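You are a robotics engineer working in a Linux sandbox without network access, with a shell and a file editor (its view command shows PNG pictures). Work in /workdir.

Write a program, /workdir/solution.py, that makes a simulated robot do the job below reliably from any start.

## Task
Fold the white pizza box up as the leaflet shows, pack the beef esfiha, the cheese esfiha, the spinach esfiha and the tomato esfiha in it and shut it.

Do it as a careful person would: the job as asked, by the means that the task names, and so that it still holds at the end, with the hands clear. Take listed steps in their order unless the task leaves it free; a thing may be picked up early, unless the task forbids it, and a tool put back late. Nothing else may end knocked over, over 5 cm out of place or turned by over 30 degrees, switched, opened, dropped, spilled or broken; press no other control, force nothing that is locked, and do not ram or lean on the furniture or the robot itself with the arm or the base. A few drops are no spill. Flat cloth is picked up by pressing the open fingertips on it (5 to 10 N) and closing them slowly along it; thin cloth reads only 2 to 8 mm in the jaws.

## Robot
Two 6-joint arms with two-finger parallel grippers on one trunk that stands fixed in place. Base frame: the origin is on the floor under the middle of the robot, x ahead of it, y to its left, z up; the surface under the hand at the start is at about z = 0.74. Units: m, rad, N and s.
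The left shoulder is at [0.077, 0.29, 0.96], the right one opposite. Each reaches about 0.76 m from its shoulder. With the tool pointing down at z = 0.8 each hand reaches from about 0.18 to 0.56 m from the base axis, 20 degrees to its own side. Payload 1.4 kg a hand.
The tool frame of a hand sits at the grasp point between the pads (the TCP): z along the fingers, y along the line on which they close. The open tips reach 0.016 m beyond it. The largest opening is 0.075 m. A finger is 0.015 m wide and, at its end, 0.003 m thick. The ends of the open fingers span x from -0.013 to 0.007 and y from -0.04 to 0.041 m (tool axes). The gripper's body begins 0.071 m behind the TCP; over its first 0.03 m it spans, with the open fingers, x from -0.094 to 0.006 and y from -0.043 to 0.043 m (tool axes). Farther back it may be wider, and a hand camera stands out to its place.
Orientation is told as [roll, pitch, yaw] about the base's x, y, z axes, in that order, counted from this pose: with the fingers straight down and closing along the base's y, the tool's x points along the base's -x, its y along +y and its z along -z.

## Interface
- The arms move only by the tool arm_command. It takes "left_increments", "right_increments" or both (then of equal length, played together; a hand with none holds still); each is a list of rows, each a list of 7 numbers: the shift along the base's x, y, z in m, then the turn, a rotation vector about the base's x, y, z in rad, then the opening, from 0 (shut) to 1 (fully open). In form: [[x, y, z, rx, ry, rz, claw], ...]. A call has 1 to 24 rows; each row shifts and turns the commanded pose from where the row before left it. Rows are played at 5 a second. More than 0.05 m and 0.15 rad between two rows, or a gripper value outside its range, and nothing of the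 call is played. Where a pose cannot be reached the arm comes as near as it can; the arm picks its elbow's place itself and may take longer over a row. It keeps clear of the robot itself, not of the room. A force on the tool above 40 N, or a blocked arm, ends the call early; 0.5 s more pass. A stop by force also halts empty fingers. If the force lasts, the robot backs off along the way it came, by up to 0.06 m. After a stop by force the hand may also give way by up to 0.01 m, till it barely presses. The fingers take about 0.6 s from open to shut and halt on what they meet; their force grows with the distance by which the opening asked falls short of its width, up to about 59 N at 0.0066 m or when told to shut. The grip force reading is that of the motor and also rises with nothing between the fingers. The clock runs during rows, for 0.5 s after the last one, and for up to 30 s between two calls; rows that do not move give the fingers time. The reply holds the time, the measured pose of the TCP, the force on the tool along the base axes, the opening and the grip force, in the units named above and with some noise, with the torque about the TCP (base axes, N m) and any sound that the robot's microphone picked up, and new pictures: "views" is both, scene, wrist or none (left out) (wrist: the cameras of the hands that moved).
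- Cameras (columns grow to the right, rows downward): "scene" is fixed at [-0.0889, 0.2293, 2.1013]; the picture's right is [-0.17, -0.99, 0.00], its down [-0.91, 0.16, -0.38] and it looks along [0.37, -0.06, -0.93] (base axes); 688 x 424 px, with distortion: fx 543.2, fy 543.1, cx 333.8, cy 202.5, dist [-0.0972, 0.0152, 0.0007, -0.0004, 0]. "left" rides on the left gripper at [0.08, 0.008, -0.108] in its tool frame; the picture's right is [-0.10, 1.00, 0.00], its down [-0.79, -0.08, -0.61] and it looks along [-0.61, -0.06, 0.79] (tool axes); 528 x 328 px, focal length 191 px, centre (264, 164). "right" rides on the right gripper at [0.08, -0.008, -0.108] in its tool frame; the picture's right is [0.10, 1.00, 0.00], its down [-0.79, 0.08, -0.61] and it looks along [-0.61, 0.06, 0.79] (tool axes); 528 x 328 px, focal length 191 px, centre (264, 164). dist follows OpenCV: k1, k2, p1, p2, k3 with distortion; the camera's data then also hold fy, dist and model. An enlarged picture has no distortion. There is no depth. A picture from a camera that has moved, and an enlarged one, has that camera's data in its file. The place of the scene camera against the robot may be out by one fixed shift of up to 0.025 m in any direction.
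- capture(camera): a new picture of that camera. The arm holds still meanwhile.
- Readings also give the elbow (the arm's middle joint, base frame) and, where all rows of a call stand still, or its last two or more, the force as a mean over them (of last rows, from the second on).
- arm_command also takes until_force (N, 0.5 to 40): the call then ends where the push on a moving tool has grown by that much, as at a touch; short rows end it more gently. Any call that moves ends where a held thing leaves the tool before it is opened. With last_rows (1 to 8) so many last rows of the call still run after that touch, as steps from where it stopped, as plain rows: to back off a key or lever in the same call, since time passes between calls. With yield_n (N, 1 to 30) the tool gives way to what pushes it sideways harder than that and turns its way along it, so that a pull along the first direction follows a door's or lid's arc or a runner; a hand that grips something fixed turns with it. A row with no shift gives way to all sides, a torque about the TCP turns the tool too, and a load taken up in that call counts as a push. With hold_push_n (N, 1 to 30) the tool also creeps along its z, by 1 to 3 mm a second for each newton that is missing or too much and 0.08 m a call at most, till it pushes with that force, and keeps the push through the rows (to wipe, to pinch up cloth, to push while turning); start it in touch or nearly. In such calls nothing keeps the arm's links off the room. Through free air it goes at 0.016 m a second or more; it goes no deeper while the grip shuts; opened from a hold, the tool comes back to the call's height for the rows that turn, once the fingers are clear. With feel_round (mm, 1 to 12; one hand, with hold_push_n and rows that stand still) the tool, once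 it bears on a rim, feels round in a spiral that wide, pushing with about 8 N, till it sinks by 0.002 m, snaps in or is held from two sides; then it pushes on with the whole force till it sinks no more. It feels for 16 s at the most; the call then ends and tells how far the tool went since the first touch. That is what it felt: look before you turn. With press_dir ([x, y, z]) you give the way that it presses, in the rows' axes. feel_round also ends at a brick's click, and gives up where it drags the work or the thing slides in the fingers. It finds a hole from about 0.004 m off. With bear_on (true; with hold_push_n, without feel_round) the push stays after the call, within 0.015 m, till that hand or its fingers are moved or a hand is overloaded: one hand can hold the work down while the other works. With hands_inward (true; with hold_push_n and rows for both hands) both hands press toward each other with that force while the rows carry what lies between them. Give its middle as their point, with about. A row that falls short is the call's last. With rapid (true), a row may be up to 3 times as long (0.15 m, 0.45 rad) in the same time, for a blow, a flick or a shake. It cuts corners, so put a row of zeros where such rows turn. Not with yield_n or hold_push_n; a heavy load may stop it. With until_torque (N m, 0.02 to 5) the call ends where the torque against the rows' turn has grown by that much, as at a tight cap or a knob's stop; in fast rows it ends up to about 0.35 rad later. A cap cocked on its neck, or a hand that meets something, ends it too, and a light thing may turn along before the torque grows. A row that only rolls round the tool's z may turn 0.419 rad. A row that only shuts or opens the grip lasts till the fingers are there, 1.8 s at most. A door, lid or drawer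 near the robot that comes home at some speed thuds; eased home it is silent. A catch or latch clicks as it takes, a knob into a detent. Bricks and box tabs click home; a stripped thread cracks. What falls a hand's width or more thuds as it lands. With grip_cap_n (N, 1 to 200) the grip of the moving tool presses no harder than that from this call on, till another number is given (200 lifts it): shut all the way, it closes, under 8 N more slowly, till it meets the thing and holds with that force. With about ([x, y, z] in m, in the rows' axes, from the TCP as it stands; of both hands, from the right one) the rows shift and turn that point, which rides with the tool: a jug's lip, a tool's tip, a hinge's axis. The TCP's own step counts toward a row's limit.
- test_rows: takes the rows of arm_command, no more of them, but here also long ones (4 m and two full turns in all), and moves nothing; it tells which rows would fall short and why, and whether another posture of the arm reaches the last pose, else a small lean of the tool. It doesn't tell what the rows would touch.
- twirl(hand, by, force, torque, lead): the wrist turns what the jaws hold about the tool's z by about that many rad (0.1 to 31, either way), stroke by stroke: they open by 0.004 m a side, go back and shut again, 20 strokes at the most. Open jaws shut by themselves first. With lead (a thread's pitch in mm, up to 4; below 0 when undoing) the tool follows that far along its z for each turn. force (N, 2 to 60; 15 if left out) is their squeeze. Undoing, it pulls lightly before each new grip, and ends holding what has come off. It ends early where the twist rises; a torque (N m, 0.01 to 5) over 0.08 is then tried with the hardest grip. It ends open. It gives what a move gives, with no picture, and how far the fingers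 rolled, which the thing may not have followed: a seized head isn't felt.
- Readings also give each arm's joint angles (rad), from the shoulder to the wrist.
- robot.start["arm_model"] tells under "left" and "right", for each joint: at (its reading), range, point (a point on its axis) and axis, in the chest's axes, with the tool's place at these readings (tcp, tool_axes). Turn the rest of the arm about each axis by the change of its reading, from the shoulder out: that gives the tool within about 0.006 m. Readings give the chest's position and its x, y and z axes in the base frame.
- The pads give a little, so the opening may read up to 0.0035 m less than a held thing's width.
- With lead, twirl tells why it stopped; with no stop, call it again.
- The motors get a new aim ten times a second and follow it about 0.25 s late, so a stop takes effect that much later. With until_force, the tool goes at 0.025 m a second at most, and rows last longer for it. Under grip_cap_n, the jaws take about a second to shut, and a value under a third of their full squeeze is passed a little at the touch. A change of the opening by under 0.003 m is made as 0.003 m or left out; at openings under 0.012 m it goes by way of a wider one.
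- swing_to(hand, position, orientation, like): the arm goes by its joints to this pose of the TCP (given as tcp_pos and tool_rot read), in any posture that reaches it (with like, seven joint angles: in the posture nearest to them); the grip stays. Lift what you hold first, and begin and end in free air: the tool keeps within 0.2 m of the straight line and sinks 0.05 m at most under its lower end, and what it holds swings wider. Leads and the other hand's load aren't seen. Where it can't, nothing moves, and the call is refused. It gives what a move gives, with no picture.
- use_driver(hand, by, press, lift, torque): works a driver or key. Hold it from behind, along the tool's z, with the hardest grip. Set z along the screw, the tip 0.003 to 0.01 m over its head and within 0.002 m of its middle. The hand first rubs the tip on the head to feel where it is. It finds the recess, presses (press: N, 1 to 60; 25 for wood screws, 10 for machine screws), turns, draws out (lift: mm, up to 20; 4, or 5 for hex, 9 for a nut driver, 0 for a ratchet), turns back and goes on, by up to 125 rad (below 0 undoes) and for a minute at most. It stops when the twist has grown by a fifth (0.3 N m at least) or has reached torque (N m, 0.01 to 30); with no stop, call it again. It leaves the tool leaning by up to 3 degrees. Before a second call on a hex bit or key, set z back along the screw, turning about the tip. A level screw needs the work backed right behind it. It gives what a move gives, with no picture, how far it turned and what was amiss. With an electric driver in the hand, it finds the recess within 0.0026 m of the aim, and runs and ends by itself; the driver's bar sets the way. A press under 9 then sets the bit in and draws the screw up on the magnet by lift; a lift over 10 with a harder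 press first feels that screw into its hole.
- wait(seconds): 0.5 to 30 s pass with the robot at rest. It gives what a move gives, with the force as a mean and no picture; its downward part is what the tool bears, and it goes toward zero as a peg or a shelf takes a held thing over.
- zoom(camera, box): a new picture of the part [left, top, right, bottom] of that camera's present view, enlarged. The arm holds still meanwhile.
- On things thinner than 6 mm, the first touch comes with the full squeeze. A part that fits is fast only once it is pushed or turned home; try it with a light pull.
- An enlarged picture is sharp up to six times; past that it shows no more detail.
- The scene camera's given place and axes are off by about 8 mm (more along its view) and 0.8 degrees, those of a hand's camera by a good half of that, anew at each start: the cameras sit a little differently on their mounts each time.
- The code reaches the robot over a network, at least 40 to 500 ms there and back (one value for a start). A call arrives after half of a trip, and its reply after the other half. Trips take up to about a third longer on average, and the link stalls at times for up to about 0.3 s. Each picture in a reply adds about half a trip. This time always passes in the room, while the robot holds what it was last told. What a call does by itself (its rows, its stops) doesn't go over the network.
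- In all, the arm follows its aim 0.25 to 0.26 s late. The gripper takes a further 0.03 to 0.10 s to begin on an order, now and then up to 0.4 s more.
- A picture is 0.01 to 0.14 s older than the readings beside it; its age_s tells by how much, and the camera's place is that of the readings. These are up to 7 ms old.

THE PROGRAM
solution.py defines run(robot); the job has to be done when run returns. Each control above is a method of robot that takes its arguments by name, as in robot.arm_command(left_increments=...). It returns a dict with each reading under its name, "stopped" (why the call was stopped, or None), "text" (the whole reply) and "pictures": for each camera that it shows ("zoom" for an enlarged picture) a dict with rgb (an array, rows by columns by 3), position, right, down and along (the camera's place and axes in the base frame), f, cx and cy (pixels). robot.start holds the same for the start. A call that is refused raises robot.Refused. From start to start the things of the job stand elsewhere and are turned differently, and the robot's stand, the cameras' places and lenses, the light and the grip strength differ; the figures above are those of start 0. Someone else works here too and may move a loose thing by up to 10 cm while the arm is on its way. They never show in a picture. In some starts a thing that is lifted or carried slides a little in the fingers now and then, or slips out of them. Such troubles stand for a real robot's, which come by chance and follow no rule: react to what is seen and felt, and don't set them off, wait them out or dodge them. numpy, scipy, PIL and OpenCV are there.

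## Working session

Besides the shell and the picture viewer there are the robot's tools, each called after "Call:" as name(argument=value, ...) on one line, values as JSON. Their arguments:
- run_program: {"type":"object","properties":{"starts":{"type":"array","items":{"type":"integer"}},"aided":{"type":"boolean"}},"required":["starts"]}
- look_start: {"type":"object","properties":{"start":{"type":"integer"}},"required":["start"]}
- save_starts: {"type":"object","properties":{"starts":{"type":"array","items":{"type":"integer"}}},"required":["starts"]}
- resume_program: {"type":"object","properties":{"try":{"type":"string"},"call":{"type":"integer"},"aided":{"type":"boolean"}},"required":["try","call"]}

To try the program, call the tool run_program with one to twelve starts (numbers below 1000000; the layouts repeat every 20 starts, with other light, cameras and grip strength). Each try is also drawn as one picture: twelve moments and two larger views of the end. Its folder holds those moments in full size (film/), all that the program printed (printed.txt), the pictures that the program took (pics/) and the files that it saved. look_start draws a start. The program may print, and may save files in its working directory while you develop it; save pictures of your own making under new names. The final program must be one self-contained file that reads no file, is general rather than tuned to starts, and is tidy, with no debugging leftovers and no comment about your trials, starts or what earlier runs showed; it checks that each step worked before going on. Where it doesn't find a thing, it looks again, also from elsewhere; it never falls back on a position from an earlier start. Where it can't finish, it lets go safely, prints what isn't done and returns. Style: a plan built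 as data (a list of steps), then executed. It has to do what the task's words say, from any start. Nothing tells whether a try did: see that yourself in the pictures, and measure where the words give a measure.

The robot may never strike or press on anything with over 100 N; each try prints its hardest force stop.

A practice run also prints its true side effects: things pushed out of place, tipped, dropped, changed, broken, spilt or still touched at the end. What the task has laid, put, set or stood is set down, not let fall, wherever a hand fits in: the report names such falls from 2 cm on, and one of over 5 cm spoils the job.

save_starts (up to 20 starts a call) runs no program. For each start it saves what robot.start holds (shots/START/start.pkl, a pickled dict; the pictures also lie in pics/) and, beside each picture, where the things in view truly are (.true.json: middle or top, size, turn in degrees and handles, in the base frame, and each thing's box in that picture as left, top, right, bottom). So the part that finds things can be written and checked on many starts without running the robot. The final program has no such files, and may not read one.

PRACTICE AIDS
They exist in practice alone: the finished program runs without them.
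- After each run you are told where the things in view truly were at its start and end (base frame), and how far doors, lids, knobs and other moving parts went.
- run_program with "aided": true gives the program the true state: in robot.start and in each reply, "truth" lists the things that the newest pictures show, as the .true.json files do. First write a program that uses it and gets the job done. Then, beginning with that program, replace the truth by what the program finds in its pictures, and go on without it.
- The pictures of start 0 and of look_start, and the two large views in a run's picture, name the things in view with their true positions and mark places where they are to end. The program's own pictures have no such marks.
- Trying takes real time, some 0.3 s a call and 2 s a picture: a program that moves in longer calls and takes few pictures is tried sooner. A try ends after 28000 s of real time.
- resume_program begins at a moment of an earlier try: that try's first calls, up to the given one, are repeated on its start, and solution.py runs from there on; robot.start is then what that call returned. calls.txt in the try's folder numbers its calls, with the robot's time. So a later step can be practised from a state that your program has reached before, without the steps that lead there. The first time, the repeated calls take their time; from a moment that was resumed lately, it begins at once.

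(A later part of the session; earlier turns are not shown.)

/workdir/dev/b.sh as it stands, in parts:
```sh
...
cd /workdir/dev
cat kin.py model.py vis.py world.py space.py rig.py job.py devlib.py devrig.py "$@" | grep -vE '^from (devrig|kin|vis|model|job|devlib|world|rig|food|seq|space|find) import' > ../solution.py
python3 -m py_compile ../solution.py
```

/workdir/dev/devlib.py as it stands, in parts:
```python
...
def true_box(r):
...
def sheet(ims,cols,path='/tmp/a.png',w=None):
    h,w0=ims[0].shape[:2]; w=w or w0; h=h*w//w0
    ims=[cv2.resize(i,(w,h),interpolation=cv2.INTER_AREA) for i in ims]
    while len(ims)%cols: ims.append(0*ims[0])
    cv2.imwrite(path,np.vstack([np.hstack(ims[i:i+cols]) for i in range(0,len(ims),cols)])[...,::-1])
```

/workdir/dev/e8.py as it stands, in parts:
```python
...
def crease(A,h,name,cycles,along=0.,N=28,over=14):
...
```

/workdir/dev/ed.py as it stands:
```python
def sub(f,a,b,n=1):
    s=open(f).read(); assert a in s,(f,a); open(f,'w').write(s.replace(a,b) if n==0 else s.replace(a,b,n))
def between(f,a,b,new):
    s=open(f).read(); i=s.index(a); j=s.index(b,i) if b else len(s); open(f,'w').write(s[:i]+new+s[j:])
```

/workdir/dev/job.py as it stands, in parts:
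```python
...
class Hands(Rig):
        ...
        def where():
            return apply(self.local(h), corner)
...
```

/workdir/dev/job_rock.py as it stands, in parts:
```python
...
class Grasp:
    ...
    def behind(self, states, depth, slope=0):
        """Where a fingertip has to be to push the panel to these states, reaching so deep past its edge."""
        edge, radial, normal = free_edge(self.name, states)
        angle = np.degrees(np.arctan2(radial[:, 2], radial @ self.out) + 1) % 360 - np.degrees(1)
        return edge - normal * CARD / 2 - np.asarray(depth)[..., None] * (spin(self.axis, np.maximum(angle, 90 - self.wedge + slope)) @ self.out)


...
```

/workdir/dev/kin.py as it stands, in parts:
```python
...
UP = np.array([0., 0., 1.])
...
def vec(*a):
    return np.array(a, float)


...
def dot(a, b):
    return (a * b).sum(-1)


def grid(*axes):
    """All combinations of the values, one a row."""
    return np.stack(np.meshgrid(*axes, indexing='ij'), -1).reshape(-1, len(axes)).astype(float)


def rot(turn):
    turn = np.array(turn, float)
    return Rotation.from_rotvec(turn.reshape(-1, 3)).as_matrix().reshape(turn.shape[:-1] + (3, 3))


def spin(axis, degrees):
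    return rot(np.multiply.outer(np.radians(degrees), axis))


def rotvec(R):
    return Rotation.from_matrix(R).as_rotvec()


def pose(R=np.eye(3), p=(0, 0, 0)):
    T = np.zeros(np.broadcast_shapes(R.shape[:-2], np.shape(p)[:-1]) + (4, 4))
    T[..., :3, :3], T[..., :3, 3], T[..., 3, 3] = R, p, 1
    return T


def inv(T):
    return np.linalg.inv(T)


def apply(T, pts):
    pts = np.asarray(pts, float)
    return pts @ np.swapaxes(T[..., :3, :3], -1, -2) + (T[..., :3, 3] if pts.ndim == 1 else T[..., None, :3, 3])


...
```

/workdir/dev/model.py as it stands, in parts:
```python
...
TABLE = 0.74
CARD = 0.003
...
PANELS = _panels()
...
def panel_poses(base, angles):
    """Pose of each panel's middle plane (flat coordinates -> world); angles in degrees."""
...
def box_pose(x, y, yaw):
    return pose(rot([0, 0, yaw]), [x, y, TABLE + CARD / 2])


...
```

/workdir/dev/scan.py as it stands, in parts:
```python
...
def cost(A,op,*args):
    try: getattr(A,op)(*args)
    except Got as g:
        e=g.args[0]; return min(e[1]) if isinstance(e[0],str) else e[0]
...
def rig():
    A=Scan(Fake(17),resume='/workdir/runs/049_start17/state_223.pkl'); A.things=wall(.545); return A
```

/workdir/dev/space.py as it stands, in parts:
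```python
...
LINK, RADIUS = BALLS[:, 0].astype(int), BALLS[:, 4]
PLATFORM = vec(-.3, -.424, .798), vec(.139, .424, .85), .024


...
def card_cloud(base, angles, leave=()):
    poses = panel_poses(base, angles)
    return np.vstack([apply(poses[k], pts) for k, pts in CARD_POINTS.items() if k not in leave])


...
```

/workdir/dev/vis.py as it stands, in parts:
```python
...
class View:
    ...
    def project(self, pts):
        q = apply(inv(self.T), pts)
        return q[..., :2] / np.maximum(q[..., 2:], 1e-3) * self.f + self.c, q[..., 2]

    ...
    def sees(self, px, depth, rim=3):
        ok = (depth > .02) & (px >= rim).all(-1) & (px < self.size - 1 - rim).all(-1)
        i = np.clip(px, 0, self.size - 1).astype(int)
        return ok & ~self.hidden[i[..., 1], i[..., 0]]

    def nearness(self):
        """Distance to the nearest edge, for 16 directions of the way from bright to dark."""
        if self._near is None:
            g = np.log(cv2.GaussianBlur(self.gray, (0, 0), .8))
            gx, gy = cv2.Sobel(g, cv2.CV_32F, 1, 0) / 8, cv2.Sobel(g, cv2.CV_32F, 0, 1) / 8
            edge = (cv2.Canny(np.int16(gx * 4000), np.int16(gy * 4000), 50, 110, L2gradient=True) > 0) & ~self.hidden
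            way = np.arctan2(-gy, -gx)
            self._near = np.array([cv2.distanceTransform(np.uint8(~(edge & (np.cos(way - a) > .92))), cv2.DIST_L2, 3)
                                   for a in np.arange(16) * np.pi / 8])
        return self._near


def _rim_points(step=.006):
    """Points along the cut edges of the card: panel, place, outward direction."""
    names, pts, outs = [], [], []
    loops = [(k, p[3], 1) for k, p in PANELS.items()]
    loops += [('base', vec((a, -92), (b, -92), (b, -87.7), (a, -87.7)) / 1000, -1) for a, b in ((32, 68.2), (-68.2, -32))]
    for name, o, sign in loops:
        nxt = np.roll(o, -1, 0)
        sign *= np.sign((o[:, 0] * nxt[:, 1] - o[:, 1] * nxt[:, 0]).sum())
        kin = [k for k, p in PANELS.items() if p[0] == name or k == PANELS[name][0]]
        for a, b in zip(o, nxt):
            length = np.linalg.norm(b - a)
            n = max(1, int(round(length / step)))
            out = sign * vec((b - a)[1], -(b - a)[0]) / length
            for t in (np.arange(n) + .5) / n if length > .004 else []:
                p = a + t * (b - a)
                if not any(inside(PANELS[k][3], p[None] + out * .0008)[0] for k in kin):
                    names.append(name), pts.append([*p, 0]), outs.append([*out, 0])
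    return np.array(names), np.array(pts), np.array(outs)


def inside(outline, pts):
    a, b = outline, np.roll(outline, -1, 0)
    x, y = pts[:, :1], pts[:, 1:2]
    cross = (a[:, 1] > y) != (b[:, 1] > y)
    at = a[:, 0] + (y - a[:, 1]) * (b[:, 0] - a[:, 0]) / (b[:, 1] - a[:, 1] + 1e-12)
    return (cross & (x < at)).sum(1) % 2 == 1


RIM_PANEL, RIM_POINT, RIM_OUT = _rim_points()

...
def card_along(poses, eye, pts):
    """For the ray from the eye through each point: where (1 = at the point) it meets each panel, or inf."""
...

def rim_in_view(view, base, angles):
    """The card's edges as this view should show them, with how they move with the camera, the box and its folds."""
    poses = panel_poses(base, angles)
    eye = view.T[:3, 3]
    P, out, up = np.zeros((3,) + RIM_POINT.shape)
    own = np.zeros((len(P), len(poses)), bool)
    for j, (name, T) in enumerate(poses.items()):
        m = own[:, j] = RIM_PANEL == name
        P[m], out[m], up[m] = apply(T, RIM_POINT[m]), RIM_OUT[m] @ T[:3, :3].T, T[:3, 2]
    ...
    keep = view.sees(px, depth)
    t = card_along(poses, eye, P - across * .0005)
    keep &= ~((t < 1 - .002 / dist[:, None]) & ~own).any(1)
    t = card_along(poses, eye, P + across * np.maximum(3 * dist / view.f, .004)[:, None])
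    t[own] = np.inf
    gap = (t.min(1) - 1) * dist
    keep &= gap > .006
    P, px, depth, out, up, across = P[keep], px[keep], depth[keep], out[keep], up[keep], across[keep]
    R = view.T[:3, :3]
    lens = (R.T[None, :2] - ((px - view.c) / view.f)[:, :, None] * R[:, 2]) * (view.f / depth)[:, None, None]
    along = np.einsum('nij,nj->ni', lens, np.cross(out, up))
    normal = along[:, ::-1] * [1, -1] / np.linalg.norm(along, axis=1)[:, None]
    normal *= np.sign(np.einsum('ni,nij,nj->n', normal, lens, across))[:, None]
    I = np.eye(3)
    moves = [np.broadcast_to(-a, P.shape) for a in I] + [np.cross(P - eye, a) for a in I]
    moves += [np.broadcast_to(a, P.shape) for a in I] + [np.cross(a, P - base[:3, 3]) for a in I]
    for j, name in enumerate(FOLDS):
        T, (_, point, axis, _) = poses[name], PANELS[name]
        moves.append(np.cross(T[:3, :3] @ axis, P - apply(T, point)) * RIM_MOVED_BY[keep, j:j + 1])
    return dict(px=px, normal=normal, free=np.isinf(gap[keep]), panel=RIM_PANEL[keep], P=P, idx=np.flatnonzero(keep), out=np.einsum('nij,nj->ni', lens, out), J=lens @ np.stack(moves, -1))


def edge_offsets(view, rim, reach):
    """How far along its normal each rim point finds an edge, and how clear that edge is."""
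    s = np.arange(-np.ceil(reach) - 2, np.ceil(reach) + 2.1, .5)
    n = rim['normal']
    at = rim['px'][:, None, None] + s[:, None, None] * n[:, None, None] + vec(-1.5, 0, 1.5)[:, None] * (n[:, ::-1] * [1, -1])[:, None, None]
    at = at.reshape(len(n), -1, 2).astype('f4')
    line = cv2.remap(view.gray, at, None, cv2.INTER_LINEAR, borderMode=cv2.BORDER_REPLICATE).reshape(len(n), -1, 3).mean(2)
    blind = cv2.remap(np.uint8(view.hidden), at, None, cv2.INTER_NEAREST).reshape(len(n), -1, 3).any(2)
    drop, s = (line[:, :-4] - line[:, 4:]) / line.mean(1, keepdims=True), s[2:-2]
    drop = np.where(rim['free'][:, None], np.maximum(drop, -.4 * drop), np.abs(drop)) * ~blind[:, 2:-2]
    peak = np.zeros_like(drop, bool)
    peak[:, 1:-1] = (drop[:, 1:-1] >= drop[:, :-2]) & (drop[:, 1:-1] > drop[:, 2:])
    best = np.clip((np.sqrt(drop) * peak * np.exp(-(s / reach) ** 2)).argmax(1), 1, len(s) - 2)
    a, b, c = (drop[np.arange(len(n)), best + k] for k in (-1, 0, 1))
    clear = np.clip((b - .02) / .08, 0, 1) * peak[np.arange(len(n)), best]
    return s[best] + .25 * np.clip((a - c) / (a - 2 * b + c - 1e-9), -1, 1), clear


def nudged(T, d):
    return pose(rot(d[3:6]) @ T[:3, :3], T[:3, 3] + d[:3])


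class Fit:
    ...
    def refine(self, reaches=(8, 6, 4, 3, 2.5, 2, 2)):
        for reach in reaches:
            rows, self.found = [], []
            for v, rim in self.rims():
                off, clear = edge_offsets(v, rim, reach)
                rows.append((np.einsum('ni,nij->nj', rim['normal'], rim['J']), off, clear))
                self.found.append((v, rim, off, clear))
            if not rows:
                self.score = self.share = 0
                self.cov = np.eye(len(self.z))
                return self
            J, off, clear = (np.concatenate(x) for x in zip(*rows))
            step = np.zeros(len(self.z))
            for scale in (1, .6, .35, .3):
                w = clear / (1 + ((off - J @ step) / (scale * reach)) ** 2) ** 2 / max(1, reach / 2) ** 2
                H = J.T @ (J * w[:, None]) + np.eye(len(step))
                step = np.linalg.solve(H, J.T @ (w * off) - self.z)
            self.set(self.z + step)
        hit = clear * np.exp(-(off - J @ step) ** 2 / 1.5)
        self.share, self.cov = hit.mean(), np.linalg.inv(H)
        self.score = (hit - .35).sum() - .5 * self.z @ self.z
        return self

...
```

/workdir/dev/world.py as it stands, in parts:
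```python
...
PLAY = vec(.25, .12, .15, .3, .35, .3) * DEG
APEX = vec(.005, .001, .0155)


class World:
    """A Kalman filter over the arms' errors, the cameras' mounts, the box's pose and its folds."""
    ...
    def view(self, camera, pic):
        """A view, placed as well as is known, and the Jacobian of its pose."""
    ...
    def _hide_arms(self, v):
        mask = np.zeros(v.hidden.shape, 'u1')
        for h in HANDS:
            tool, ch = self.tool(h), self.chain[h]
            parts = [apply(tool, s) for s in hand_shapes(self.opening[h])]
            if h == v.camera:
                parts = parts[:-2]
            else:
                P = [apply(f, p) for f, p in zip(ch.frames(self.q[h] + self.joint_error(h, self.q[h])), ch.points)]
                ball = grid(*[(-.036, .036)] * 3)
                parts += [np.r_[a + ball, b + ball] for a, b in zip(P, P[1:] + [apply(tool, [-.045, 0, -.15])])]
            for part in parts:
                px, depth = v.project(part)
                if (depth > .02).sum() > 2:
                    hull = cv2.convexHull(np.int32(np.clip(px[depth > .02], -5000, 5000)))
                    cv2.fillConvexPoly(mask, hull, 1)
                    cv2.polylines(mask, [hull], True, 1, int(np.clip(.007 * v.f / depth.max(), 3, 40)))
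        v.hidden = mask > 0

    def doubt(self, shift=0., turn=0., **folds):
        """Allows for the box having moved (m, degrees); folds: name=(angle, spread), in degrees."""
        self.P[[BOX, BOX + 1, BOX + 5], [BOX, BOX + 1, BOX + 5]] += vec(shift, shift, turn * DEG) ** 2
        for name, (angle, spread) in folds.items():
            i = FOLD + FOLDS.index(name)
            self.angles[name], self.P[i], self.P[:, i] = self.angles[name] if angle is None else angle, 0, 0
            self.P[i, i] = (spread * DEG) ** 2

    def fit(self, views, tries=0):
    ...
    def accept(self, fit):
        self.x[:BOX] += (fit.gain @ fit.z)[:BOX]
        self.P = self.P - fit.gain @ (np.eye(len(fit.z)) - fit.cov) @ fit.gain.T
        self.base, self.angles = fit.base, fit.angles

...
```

View /tmp/a.png

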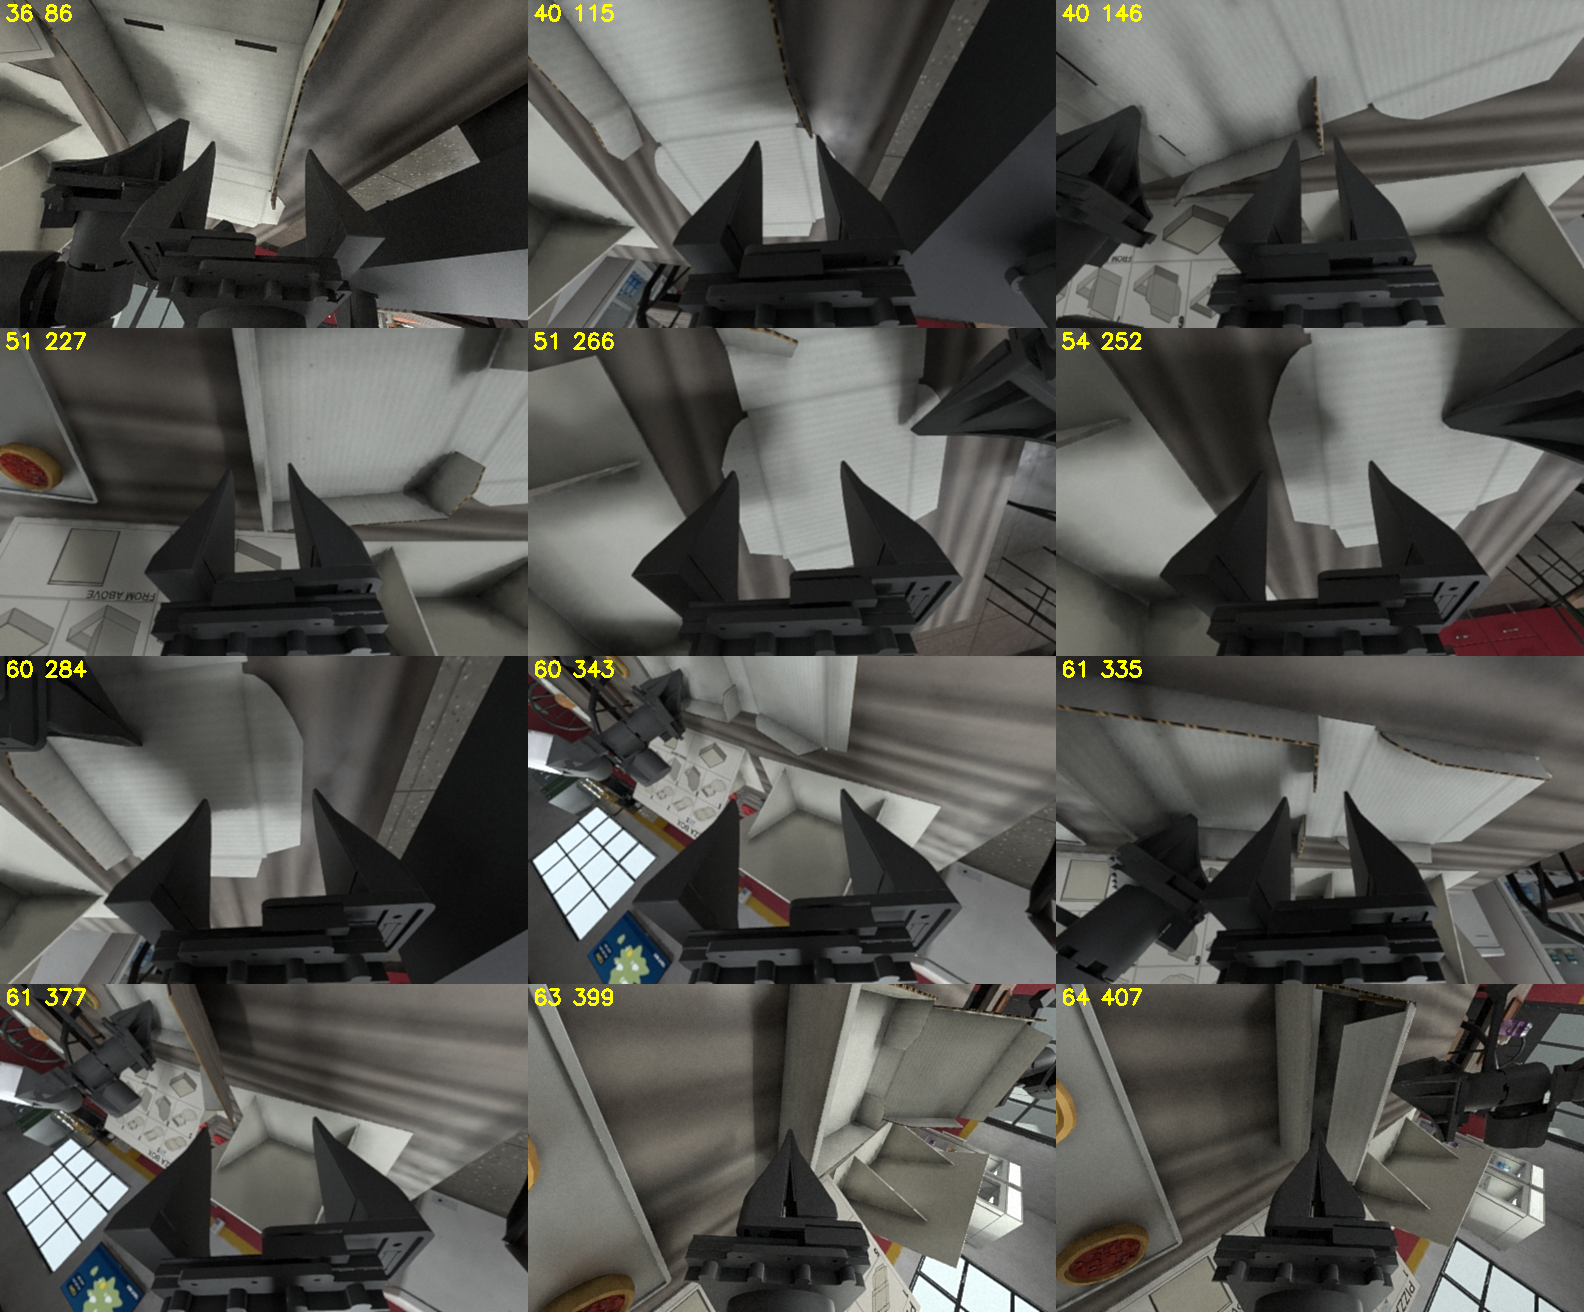

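```bash
cd /workdir/dev; cp -r /workdir/dev /workdir/dev_bak1 2>/dev/null; python3 - <<'EOF'
from ed import *
between('vis.py','def _rim_points','def inside(','''def _rim_points(step=.006):
    """Points along the panels' edges: panel, place, outward direction, and the panel beyond where the edge is a crease."""
    rows = []
    loops = [(k, p[3], 1) for k, p in PANELS.items()]
    loops += [('base', vec((a, -92), (b, -92), (b, -87.7), (a, -87.7)) / 1000, -1) for a, b in ((32, 68.2), (-68.2, -32))]
    for name, o, sign in loops:
        nxt = np.roll(o, -1, 0)
        sign *= np.sign((o[:, 0] * nxt[:, 1] - o[:, 1] * nxt[:, 0]).sum())
        kin = [k for k, p in PANELS.items() if p[0] == name or k == PANELS[name][0]]
        for a, b in zip(o, nxt):
            length = np.linalg.norm(b - a)
            n = max(1, int(round(length / step)))
            out = sign * vec((b - a)[1], -(b - a)[0]) / length
            for t in (np.arange(n) + .5) / n if length > .004 else []:
                p = a + t * (b - a)
                beyond = [k for k in kin if inside(PANELS[k][3], p[None] + out * .0008)[0]] + [name]
                rows.append((name, [*p, 0], [*out, 0], beyond[0]))
    return map(np.array, zip(*rows))


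''')
sub('vis.py','RIM_PANEL, RIM_POINT, RIM_OUT = _rim_points()','RIM_PANEL, RIM_POINT, RIM_OUT, RIM_BEYOND = _rim_points()\nRIM_CUT = RIM_PANEL == RIM_BEYOND')
between('vis.py','def rim_in_view','    R = view.T[:3, :3]\n','''def rim_points(base, angles, eye):
    """The card's cut edges and outer creases that can be seen from a place: which, where, the way out, the panel's normal, and whether nothing lies behind."""
    poses = panel_poses(base, angles)
    P, out, up, next_up = np.zeros((4,) + RIM_POINT.shape)
    own = np.zeros((len(P), len(poses)), bool)
    for j, (name, T) in enumerate(poses.items()):
        m = RIM_PANEL == name
        P[m], out[m], up[m], next_up[RIM_BEYOND == name] = apply(T, RIM_POINT[m]), RIM_OUT[m] @ T[:3, :3].T, T[:3, 2], T[:3, 2]
        own[:, j] = m | (RIM_BEYOND == name)
    ray = P - eye
    i = np.flatnonzero(RIM_CUT | (dot(up, next_up) < .8) & (dot(ray, up) > np.maximum(dot(ray, next_up), 0)))
    ray, out, up, own = ray[i], out[i], up[i], own[i]
    dist = np.linalg.norm(ray, axis=1)
    across = np.cross(ray, np.cross(out, up))
    across *= (np.sign(dot(across, out)) / np.linalg.norm(across, axis=1))[:, None]
    P = P[i] - up * (CARD / 2 * np.sign(dot(ray, up)))[:, None] + out * .001 * ~RIM_CUT[i, None]
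    keep = ~((card_along(poses, eye, P - across * .0005) < 1 - .002 / dist[:, None]) & ~own).any(1)
    gap = (np.where(own, np.inf, card_along(poses, eye, P + across * np.maximum(dist / 64, .004)[:, None])).min(1) - 1) * dist
    keep &= gap > .006
    return [a[keep] for a in (i, P, out, up, across, np.isinf(gap) & RIM_CUT[i])]


def rim_in_view(view, base, angles):
    """The card's edges as this view should show them, with how they move with the camera, the box and its folds."""
    poses, eye = panel_poses(base, angles), view.T[:3, 3]
    rim = rim_points(base, angles, eye)
    px, depth = view.project(rim[1])
    i, P, out, up, across, free, px, depth = (a[view.sees(px, depth)] for a in rim + [px, depth])
''')
sub('vis.py',"RIM_MOVED_BY[keep, j:j + 1]","RIM_MOVED_BY[i, j:j + 1]")
between('vis.py',"    return dict(px=px, normal=normal, free=","def edge_offsets","""    return dict(px=px, normal=normal, free=free, panel=RIM_PANEL[i], weight=np.where(RIM_CUT[i], 1, .5), J=lens @ np.stack(moves, -1))


""")
sub('vis.py',"rows.append((np.einsum('ni,nij->nj', rim['normal'], rim['J']), off, clear))","rows.append((np.einsum('ni,nij->nj', rim['normal'], rim['J']), off, clear, rim['weight']))")
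sub('vis.py',"J, off, clear = (np.concatenate(x) for x in zip(*rows))","J, off, clear, weight = (np.concatenate(x) for x in zip(*rows))")
sub('vis.py',"w = clear / (1 +","w = weight * clear / (1 +")
sub('vis.py',"self.share, self.cov = hit.mean(), np.linalg.inv(H)\n        self.score = (hit - .35).sum()","self.share, self.cov = hit @ weight / weight.sum(), np.linalg.inv(H)\n        self.score = (hit - .35) @ weight")
sub('vis.py',"def nudged(T, d):",'''def best_places(view, places, pts, outs, free, blur, count):
    """The poses, out of many, at which an outline lies best on the view's edges; no two of them alike."""
    pick = np.linspace(0, len(pts) - 1, 90).astype(int)
    gains = []
    for part in np.array_split(places, len(places) // 4000 + 1):
        px, depth = view.project(apply(part, pts[pick]))
        along = view.project(apply(part, pts[pick] + outs[pick] * .002))[0] - px
        way = np.round(np.arctan2(-along[..., 0], along[..., 1]) * 8 / np.pi).astype(int) % 16
        x, y = np.moveaxis(np.clip(px, 0, view.size - 1).astype(int), -1, 0)
        near = np.minimum(view.nearness()[way, y, x], np.where(free[pick], np.inf, view.nearness()[way - 8, y, x]))
        gains.append(((.7 - np.minimum(near * depth / view.f / blur, 1)) * view.sees(px, depth)).sum(1))
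    gain, best = np.concatenate(gains), []
    for _ in range(count):
        best.append(places[gain.argmax()])
        gain[np.abs((places - best[-1])[:, :2, [0, 3]] / (10, 1)).max((1, 2)) < 1.5 * blur] = -np.inf
    return best


def nudged(T, d):''')
sub('model.py','return pose(rot([0, 0, yaw]), [x, y, TABLE + CARD / 2])','return pose(spin(UP, np.degrees(yaw)), np.stack([x, y, 0 * x + TABLE + CARD / 2], -1))')
EOF
cat > t42.py <<'EOF'
from devrig import *
import json
def truth(s):
    T={}
    for c in ('scene','left','right'):
        for x in json.load(open(f'../shots/{s}/pics/000_{c}.true.json'))['things']: T[x['name']]=x
    return {'truth':list(T.values())}
def find(W,v,places,blur):
    i,P,out,up,across,free=rim_points(W.base,W.angles,v.T[:3,3])
    t=np.cross(P-v.T[:3,3],across); t/=np.linalg.norm(t,axis=1)[:,None]
    e=np.cross(out,up); e*=np.sign(dot(e,t))[:,None]
    return best_places(v,places,apply(inv(W.base),P),e@W.base[:3,:3],free,blur,3)
if __name__=='__main__':
  for s in range(20):
    S=pickle.load(open(f'../shots/{s}/start.pkl','rb')); W=World(S); B=true_box(truth(s)); t0=time.time()
    v=W.view('left',S['pictures']['left'])
    g=grid(np.arange(.15,.7,.015),np.arange(-.15,.45,.015),np.radians(np.arange(-48,49,4)))
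    c=find(W,v,box_pose(*g.T),.018); t1=time.time()
    W.doubt(.05,10); out=[]
    for T in c:
        W.base=T; f=W.fit([W.view('left',S['pictures']['left'])],1); out.append((round(f.score),round(f.share,2),np.round((f.base-B)[:2,3]*1000),round(np.degrees(rotvec(f.base[:3,:3]@B[:3,:3].T)[2]),1)))
    print(s,'%.1f %.1f'%(t1-t0,time.time()-t1),*['%d %.2f %s %s |'%o for o in out])
EOF
python3 t42.py
```

```text
0 0.8 0.8 157 0.98 [-6.  0.] -0.5 | -10 0.33 [  21. -433.] -4.0 | 157 0.98 [-5.  1.] -0.4 |
1 0.7 0.9 114 0.98 [-18.   2.] 0.7 | 113 0.98 [-17.   2.] 0.9 | 14 0.44 [405.  84.] 8.4 |
2 1.0 1.3 114 0.99 [17.  1.] 0.6 | -37 0.22 [  51. -234.] -6.1 | 7 0.38 [293. -40.] -12.7 |
3 0.7 0.8 157 0.96 [ 1. -3.] -1.3 | 157 0.96 [ 1. -4.] -1.7 | 2 0.37 [-301. -210.] 0.9 |
4 0.8 1.0 138 0.98 [1. 6.] 4.7 | 137 0.98 [0. 5.] 4.7 | -25 0.26 [  39. -254.] 25.4 |
5 0.9 1.3 141 0.94 [-22.  10.] 3.4 | 140 0.94 [-22.   7.] 2.8 | -16 0.25 [-331.  -13.] 1.7 |
6 1.1 1.0 169 0.91 [-1. 22.] 3.6 | 168 0.91 [-1. 18.] 2.7 | 168 0.91 [-1. 21.] 3.2 |
7 0.7 0.9 171 0.98 [-12.  -2.] 1.0 | -16 0.30 [ -12. -270.] 0.7 | 169 0.98 [-12.  -2.] 1.0 |
8 0.7 0.8 157 0.96 [-8. 19.] 4.0 | 156 0.96 [-8. 17.] 3.5 | 156 0.96 [-8. 23.] 4.8 |
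9 0.7 0.8 157 0.95 [-10.  14.] 3.4 | 157 0.95 [-10.  17.] 4.3 | 10 0.39 [  -4. -248.] 17.9 |
10 0.8 0.9 143 0.95 [6. 2.] 3.0 | 143 0.95 [5. 3.] 3.2 | -12 0.31 [ -21. -256.] -9.5 |
11 0.8 0.8 143 0.97 [-9. -8.] -1.3 | -1 0.35 [ -20. -305.] 11.9 | -2 0.35 [-310.  -34.] 15.2 |
12 0.7 0.8 155 0.95 [2. 6.] 0.3 | 154 0.95 [1. 9.] 1.0 | -15 0.27 [-205. -143.] -3.8 |
13 0.7 0.8 121 0.97 [18. -5.] -3.3 | -3 0.34 [269. -10.] -21.0 | 120 0.97 [18. -4.] -3.1 |
14 0.7 1.1 144 0.91 [ 1. -5.] -1.1 | -14 0.31 [   5. -273.] 12.1 | -14 0.31 [   6. -262.] 12.3 |
15 0.8 0.9 -12 0.31 [ -22. -191.] 11.7 | 146 0.94 [-4. -5.] 0.5 | -12 0.32 [ -55. -213.] 11.8 |
16 0.7 0.8 151 0.90 [-2.  2.] 2.0 | 3 0.38 [-312. -209.] -20.2 | -24 0.23 [-238.  -65.] 0.3 |
17 0.7 0.9 128 0.95 [-8. -3.] -0.2 | 128 0.95 [-8. -2.] -0.0 | 128 0.95 [-8. -3.] -0.4 |
18 0.7 0.8 142 0.93 [ 6. -7.] -1.1 | 139 0.93 [  3. -15.] -2.5 | -5 0.31 [-263.  129.] -0.4 |
19 0.8 0.9 -13 0.30 [ -61. -252.] -1.0 | 164 0.95 [-2. 13.] 1.8 | 166 0.95 [-1. 15.] 2.0 |
```

```bash
cd /workdir/dev; python3 - <<'EOF'
from ed import *
sub('vis.py','which, where, the way out, the panel\'s normal, and whether nothing lies behind.','which, where, their direction, and whether nothing lies behind.')
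sub('vis.py','''    across = np.cross(ray, np.cross(out, up))
    across *= (np.sign(dot(across, out)) / np.linalg.norm(across, axis=1))[:, None]
''','''    along = np.cross(up, out) * -np.sign(dot(ray, up))[:, None]
    along = -along
    across = np.cross(along, ray)
    across /= np.linalg.norm(across, axis=1)[:, None]
    assert (dot(across, out) >= 0).all()
''')
sub('vis.py','(i, P, out, up, across, np.isinf(gap) & RIM_CUT[i])','(i, P, along, np.isinf(gap) & RIM_CUT[i])')
sub('vis.py','i, P, out, up, across, free, px, depth =','i, P, along, free, px, depth =')
between('vis.py',"    along = np.einsum('nij,nj->ni', lens, np.cross(out, up))","    I = np.eye(3)","""    along = np.einsum('nij,nj->ni', lens, along)
    normal = along[:, ::-1] * [1, -1] / np.linalg.norm(along, axis=1)[:, None]
""")
sub('vis.py','def best_places(view, places, pts, outs, free, blur, count):','def best_places(view, places, pts, alongs, free, blur, count):')
sub('vis.py','pts[pick] + outs[pick] * .002','pts[pick] + alongs[pick] * .002')
between('t42.py','def find(','if __name__','''def find(W,v,places,blur):
    i,P,along,free=rim_points(W.base,W.angles,v.T[:3,3])
    return best_places(v,places,apply(inv(W.base),P),along@W.base[:3,:3],free,blur,3)
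''')
EOF
cat > t43.py <<'EOF'
from t42 import *
xs=np.arange(.95,0.0,-.003); ys=np.arange(.75,-.5,-.003)
G=np.stack(np.meshgrid(xs,ys,[TABLE],indexing='ij'),-1)[:,:,0]
def rect(v):
    px,d=v.project(G); im=cv2.remap(v.rgb,px.astype('f4'),None,cv2.INTER_LINEAR); im[~v.sees(px,d)]=(0,0,60)
    for x in np.arange(0.1,.95,.1): im[int((.95-x)/.003),::12]=(255,0,0)
    return im
if __name__=='__main__':
  ims=[]
  for s in range(20):
    S=pickle.load(open(f'../shots/{s}/start.pkl','rb')); W=World(S); W.base=true_box(truth(s)); W.doubt(.001,.3)
    f=W.fit([W.view('left',S['pictures']['left'])],3); W.accept(f); im=rect(f.views[0]); cv2.putText(im,'%d %.2f'%(s,f.share),(5,20),0,.7,(255,255,0),2); ims.append(im)
  sheet(ims,5)
EOF
python3 t43.py
```

```text
(no output)
```

View /tmp/a.png

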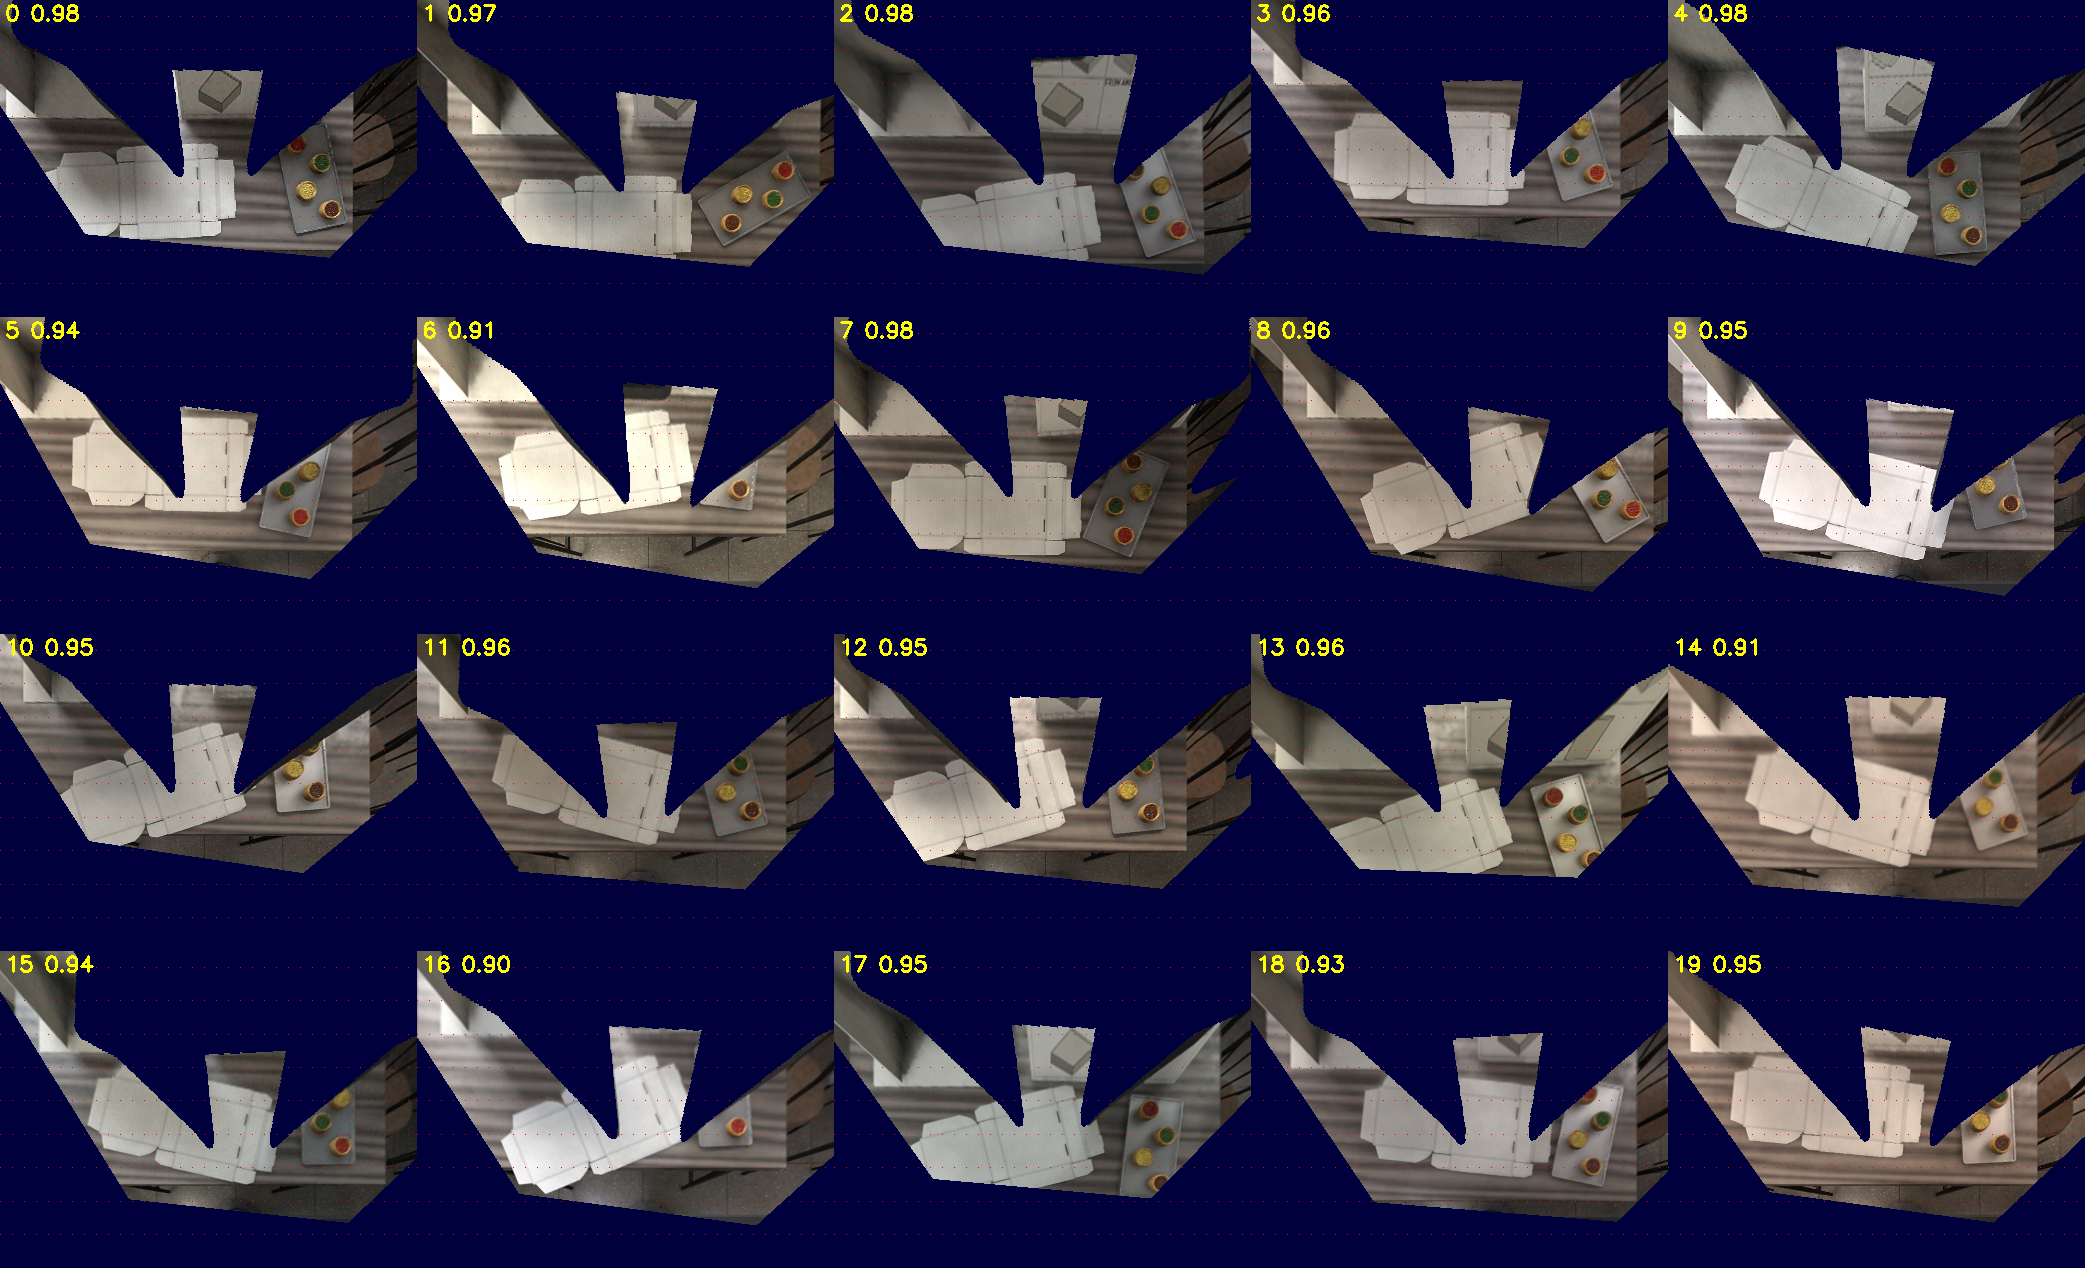

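```bash
cd /workdir/dev; python3 - <<'EOF'
from ed import *
sub('vis.py','''    along = np.cross(up, out) * -np.sign(dot(ray, up))[:, None]
    along = -along
''','''    along = np.cross(up, out) * np.sign(dot(ray, up))[:, None]
''')
sub('vis.py',"    assert (dot(across, out) >= 0).all()\n","")
sub('vis.py',"    def nearness(self):",'''    def from_above(self, xs, ys, z):
        """The picture laid out on a level, a row for each x and a column for each y, and where it shows anything."""
        px, depth = self.project(grid(xs, ys, [z]).reshape(len(xs), -1, 3))
        return cv2.remap(self.rgb.astype('f4'), px.astype('f4'), None, cv2.INTER_LINEAR), self.sees(px, depth)

    def nearness(self):''')
sub('space.py','PLATFORM = vec(-.3, -.424, .798), vec(.139, .424, .85), .024\n','')
sub('world.py','APEX = vec(.005, .001, .0155)\n','APEX = vec(.005, .001, .0155)\nPLATFORM = vec(-.3, -.424, .798), vec(.139, .424, .85), .024\n')
sub('world.py',"            for part in parts:\n","            for part in parts + [grid((.1, .165), (y, y + .09), (.775, .875)) for y in np.arange(-.45, .44, .09) if h == v.camera]:\n")
EOF
cat > find.py <<'EOF'
from space import *

FOOD_RADIUS, FOOD_HEIGHT, TRAY_FLOOR = .027, .017, TABLE + .004
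TRAY = vec(.15, .0775)


def table_limits(views, card):
    """Where the table begins and where the leaflets' stands rise from it: the long steps from dark to bright before and behind the card's middle."""
    xs, ys = np.arange(.05, .95, .002), np.arange(-.25, .62, .005)
    bare = cKDTree(card[:, :2]).query(grid(xs, ys), distance_upper_bound=.012)[0].reshape(len(xs), -1) > 1
    total, count = np.zeros((2, len(xs) - 6))
    for v in views:
        rgb, seen = v.from_above(xs, ys, TABLE)
        light, seen = np.log(rgb.mean(2) + 10), seen & bare
        seen = seen[6:] & seen[:-6]
        total += (np.clip(light[6:] - light[:-6], -.7, .7) * seen).sum(1)
        count += seen.sum(1)
    step, xs = total / (count + 25), xs[3:-3]
    return xs, step


def golden(rgb):
    """How much of a baked colour there is, from 0 to 1."""
    r, g, b = np.moveaxis(rgb + 8, -1, 0)
    return np.clip(((r - b) / (r + b) - .2) / .15, 0, 1) * np.clip((g / r - .5) / .1, 0, 1)


def find_food(view, floor):
    """The esfihas in a view: how clear each is, its place and its filling."""
    eye = view.T[:3, 3]
    xs, ys = np.arange(.1, .8, .0015), np.arange(-.55, .5, .0015)
    rgb, seen = view.from_above(xs, ys, floor + FOOD_HEIGHT * .6)
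    return rgb, seen
EOF
cat > t44.py <<'EOF'
from t42 import *
from find import *
im=np.full((20*50,900,3),255,'u1')
for s in range(20):
    S=pickle.load(open(f'../shots/{s}/start.pkl','rb')); W=World(S); W.base=true_box(truth(s)); W.doubt(.001,.3)
    f=W.fit([W.view('left',S['pictures']['left'])],3); W.accept(f)
    xs,st=table_limits(f.views,card_cloud(W.base,{}))
    cv2.polylines(im,[np.int32(np.c_[(xs-.05)*1000,s*50+35-st*70])],False,(0,0,0))
    xc=W.base[0,3]; a=np.where(xs<xc-.08,st,0).argmax(); b=np.where(xs>xc+.12,st,0).argmax()
    print(s,'%.3f %.2f  %.3f %.2f  d %.3f'%(xs[a],st[a],xs[b],st[b],xs[b]-xs[a]))
    for i in (a,b): cv2.circle(im,(int((xs[i]-.05)*1000),int(s*50+35-st[i]*70)),3,(0,0,255),-1)
cv2.imwrite('/tmp/a.png',im)
EOF
python3 t44.py
```

```text
0 0.206 0.46  0.596 0.39  d 0.390
1 0.188 0.15  0.546 0.25  d 0.358
2 0.186 0.17  0.546 0.37  d 0.360
3 0.306 0.44  0.694 0.19  d 0.388
4 0.192 0.30  0.542 0.23  d 0.350
5 0.256 0.28  0.648 0.25  d 0.392
6 0.304 0.49  0.694 0.14  d 0.390
7 0.208 0.43  0.596 0.34  d 0.388
8 0.254 0.45  0.648 0.26  d 0.394
9 0.254 0.51  0.644 0.21  d 0.390
10 0.356 0.49  0.744 0.17  d 0.388
11 0.304 0.48  0.698 0.13  d 0.394
12 0.306 0.52  0.696 0.29  d 0.390
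13 0.260 0.10  0.546 0.29  d 0.286
14 0.254 0.47  0.646 0.24  d 0.392
15 0.254 0.50  0.648 0.21  d 0.394
16 0.304 0.49  0.702 0.14  d 0.398
17 0.258 0.08  0.546 0.29  d 0.288
18 0.208 0.37  0.596 0.22  d 0.388
19 0.254 0.52  0.650 0.34  d 0.396
```

View /tmp/a.png

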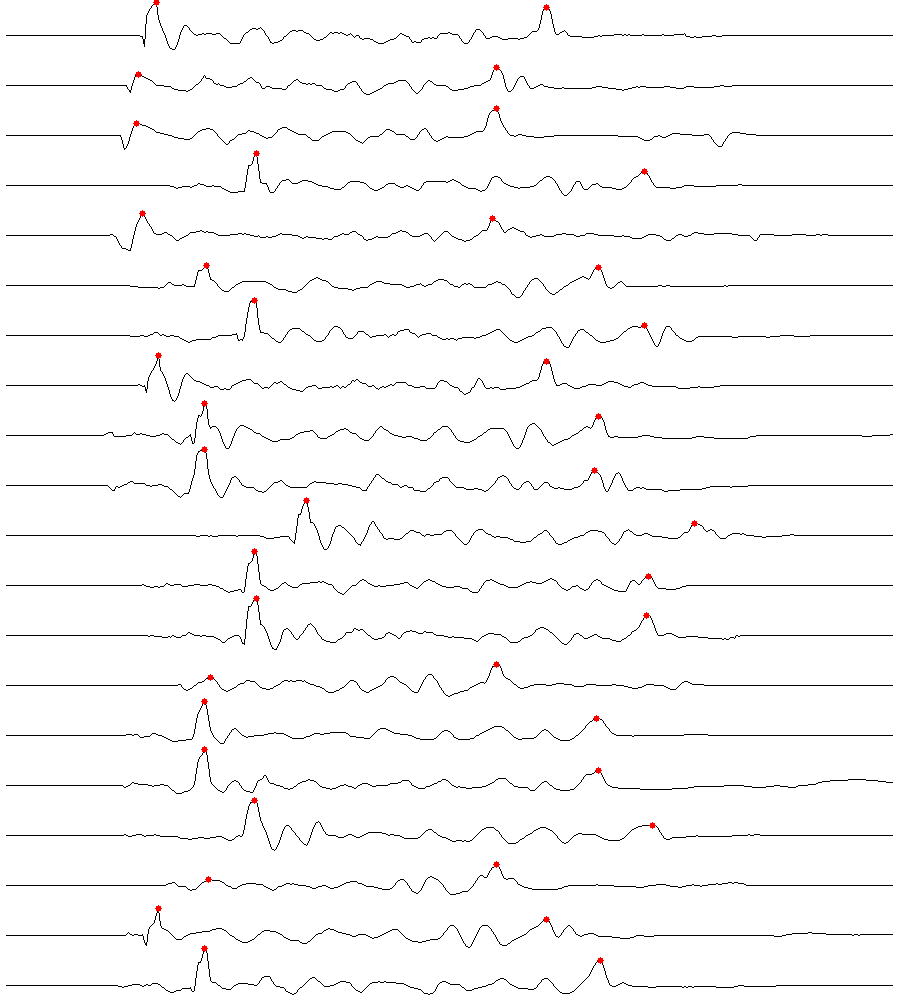

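```bash
cd /workdir/dev; cat scan.py dry.py; cat > t45.py <<'EOF'
from scan import *
import cProfile, pstats
A=rig()
pr=cProfile.Profile(); pr.enable()
print(cost(A,'raise_side',('sideF',),(.33,.15,0),{}), cost(A,'fold_ear',('fearF',),(.35,.15,0),dict(sideN=88,sideF=88)))
pr.disable(); pstats.Stats(pr).sort_stats('cumtime').print_stats(16)
EOF
python3 t45.py 2>&1 | cut -c1-130 | tail -26
```

```text
from dry import *
class Got(Exception): pass
class Scan(Dry):
    def trace(s,tag,h,p,extra):
        if tag=='plan': raise Got(extra)
def cost(A,op,*args):
    try: getattr(A,op)(*args)
    except Got as g:
        e=g.args[0]; return min(e[1]) if isinstance(e[0],str) else e[0]
def scan(A,op,args,xs,ys,yaws):
    print(op,args,'yaws',yaws)
    for x in xs:
        row=''
        for y in ys:
            row+=' | y%.2f'%y
            for a in yaws:
                A.world.base=box_pose(x,y,a*DEG); row+='%5.1f'%min(cost(A,op,*args),99)
        print('x%.2f'%x,row)
def rig():
    A=Scan(Fake(17),resume='/workdir/runs/049_start17/state_223.pkl'); A.things=wall(.545); return A
from devrig import *
class Fake:
    def __init__(s,n): s.start=pickle.load(open(f'/workdir/shots/{n}/start.pkl','rb'))
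class Dry(DevRig):
    """No robot: the arms do just what they are told."""
    def call(s,name,**kw):
        s.n+=1; s.rows=getattr(s,'rows',[]); s.rows.append((s.n,name,kw,{h:s.aim[h].copy() for h in HANDS}))
        for h in HANDS: s.world.q[h]=s.world.chain[h].solve(s.aim[h])[0]; s.world.read[h]=s.aim[h].copy()
        s.reply={}; return {'stopped':None,'text':''}
    def feel(s,*a): pass
    def prise(s,*a): pass
    def see(s,*a): pass
    def mark(s,*a): pass
    def save(s): pass
    def trace(s,tag,h,p,extra):
        if h is None: print(tag,extra)
Traceback (most recent call last):
  File "/workdir/dev/t45.py", line 5, in <module>
    print(cost(A,'raise_side',('sideF',),(.33,.15,0),{}), cost(A,'fold_ear',('fearF',),(.35,.15,0),dict(sideN=88,sideF=88)))
          ~~~~^^^^^^^^^^^^^^^^^^^^^^^^^^^^^^^^^^^^^^^^^^
  File "/workdir/dev/scan.py", line 7, in cost
    try: getattr(A,op)(*args)
         ~~~~~~~~~~~~~^^^^^^^
TypeError: Job.raise_side() takes 2 positional arguments but 4 were given
```

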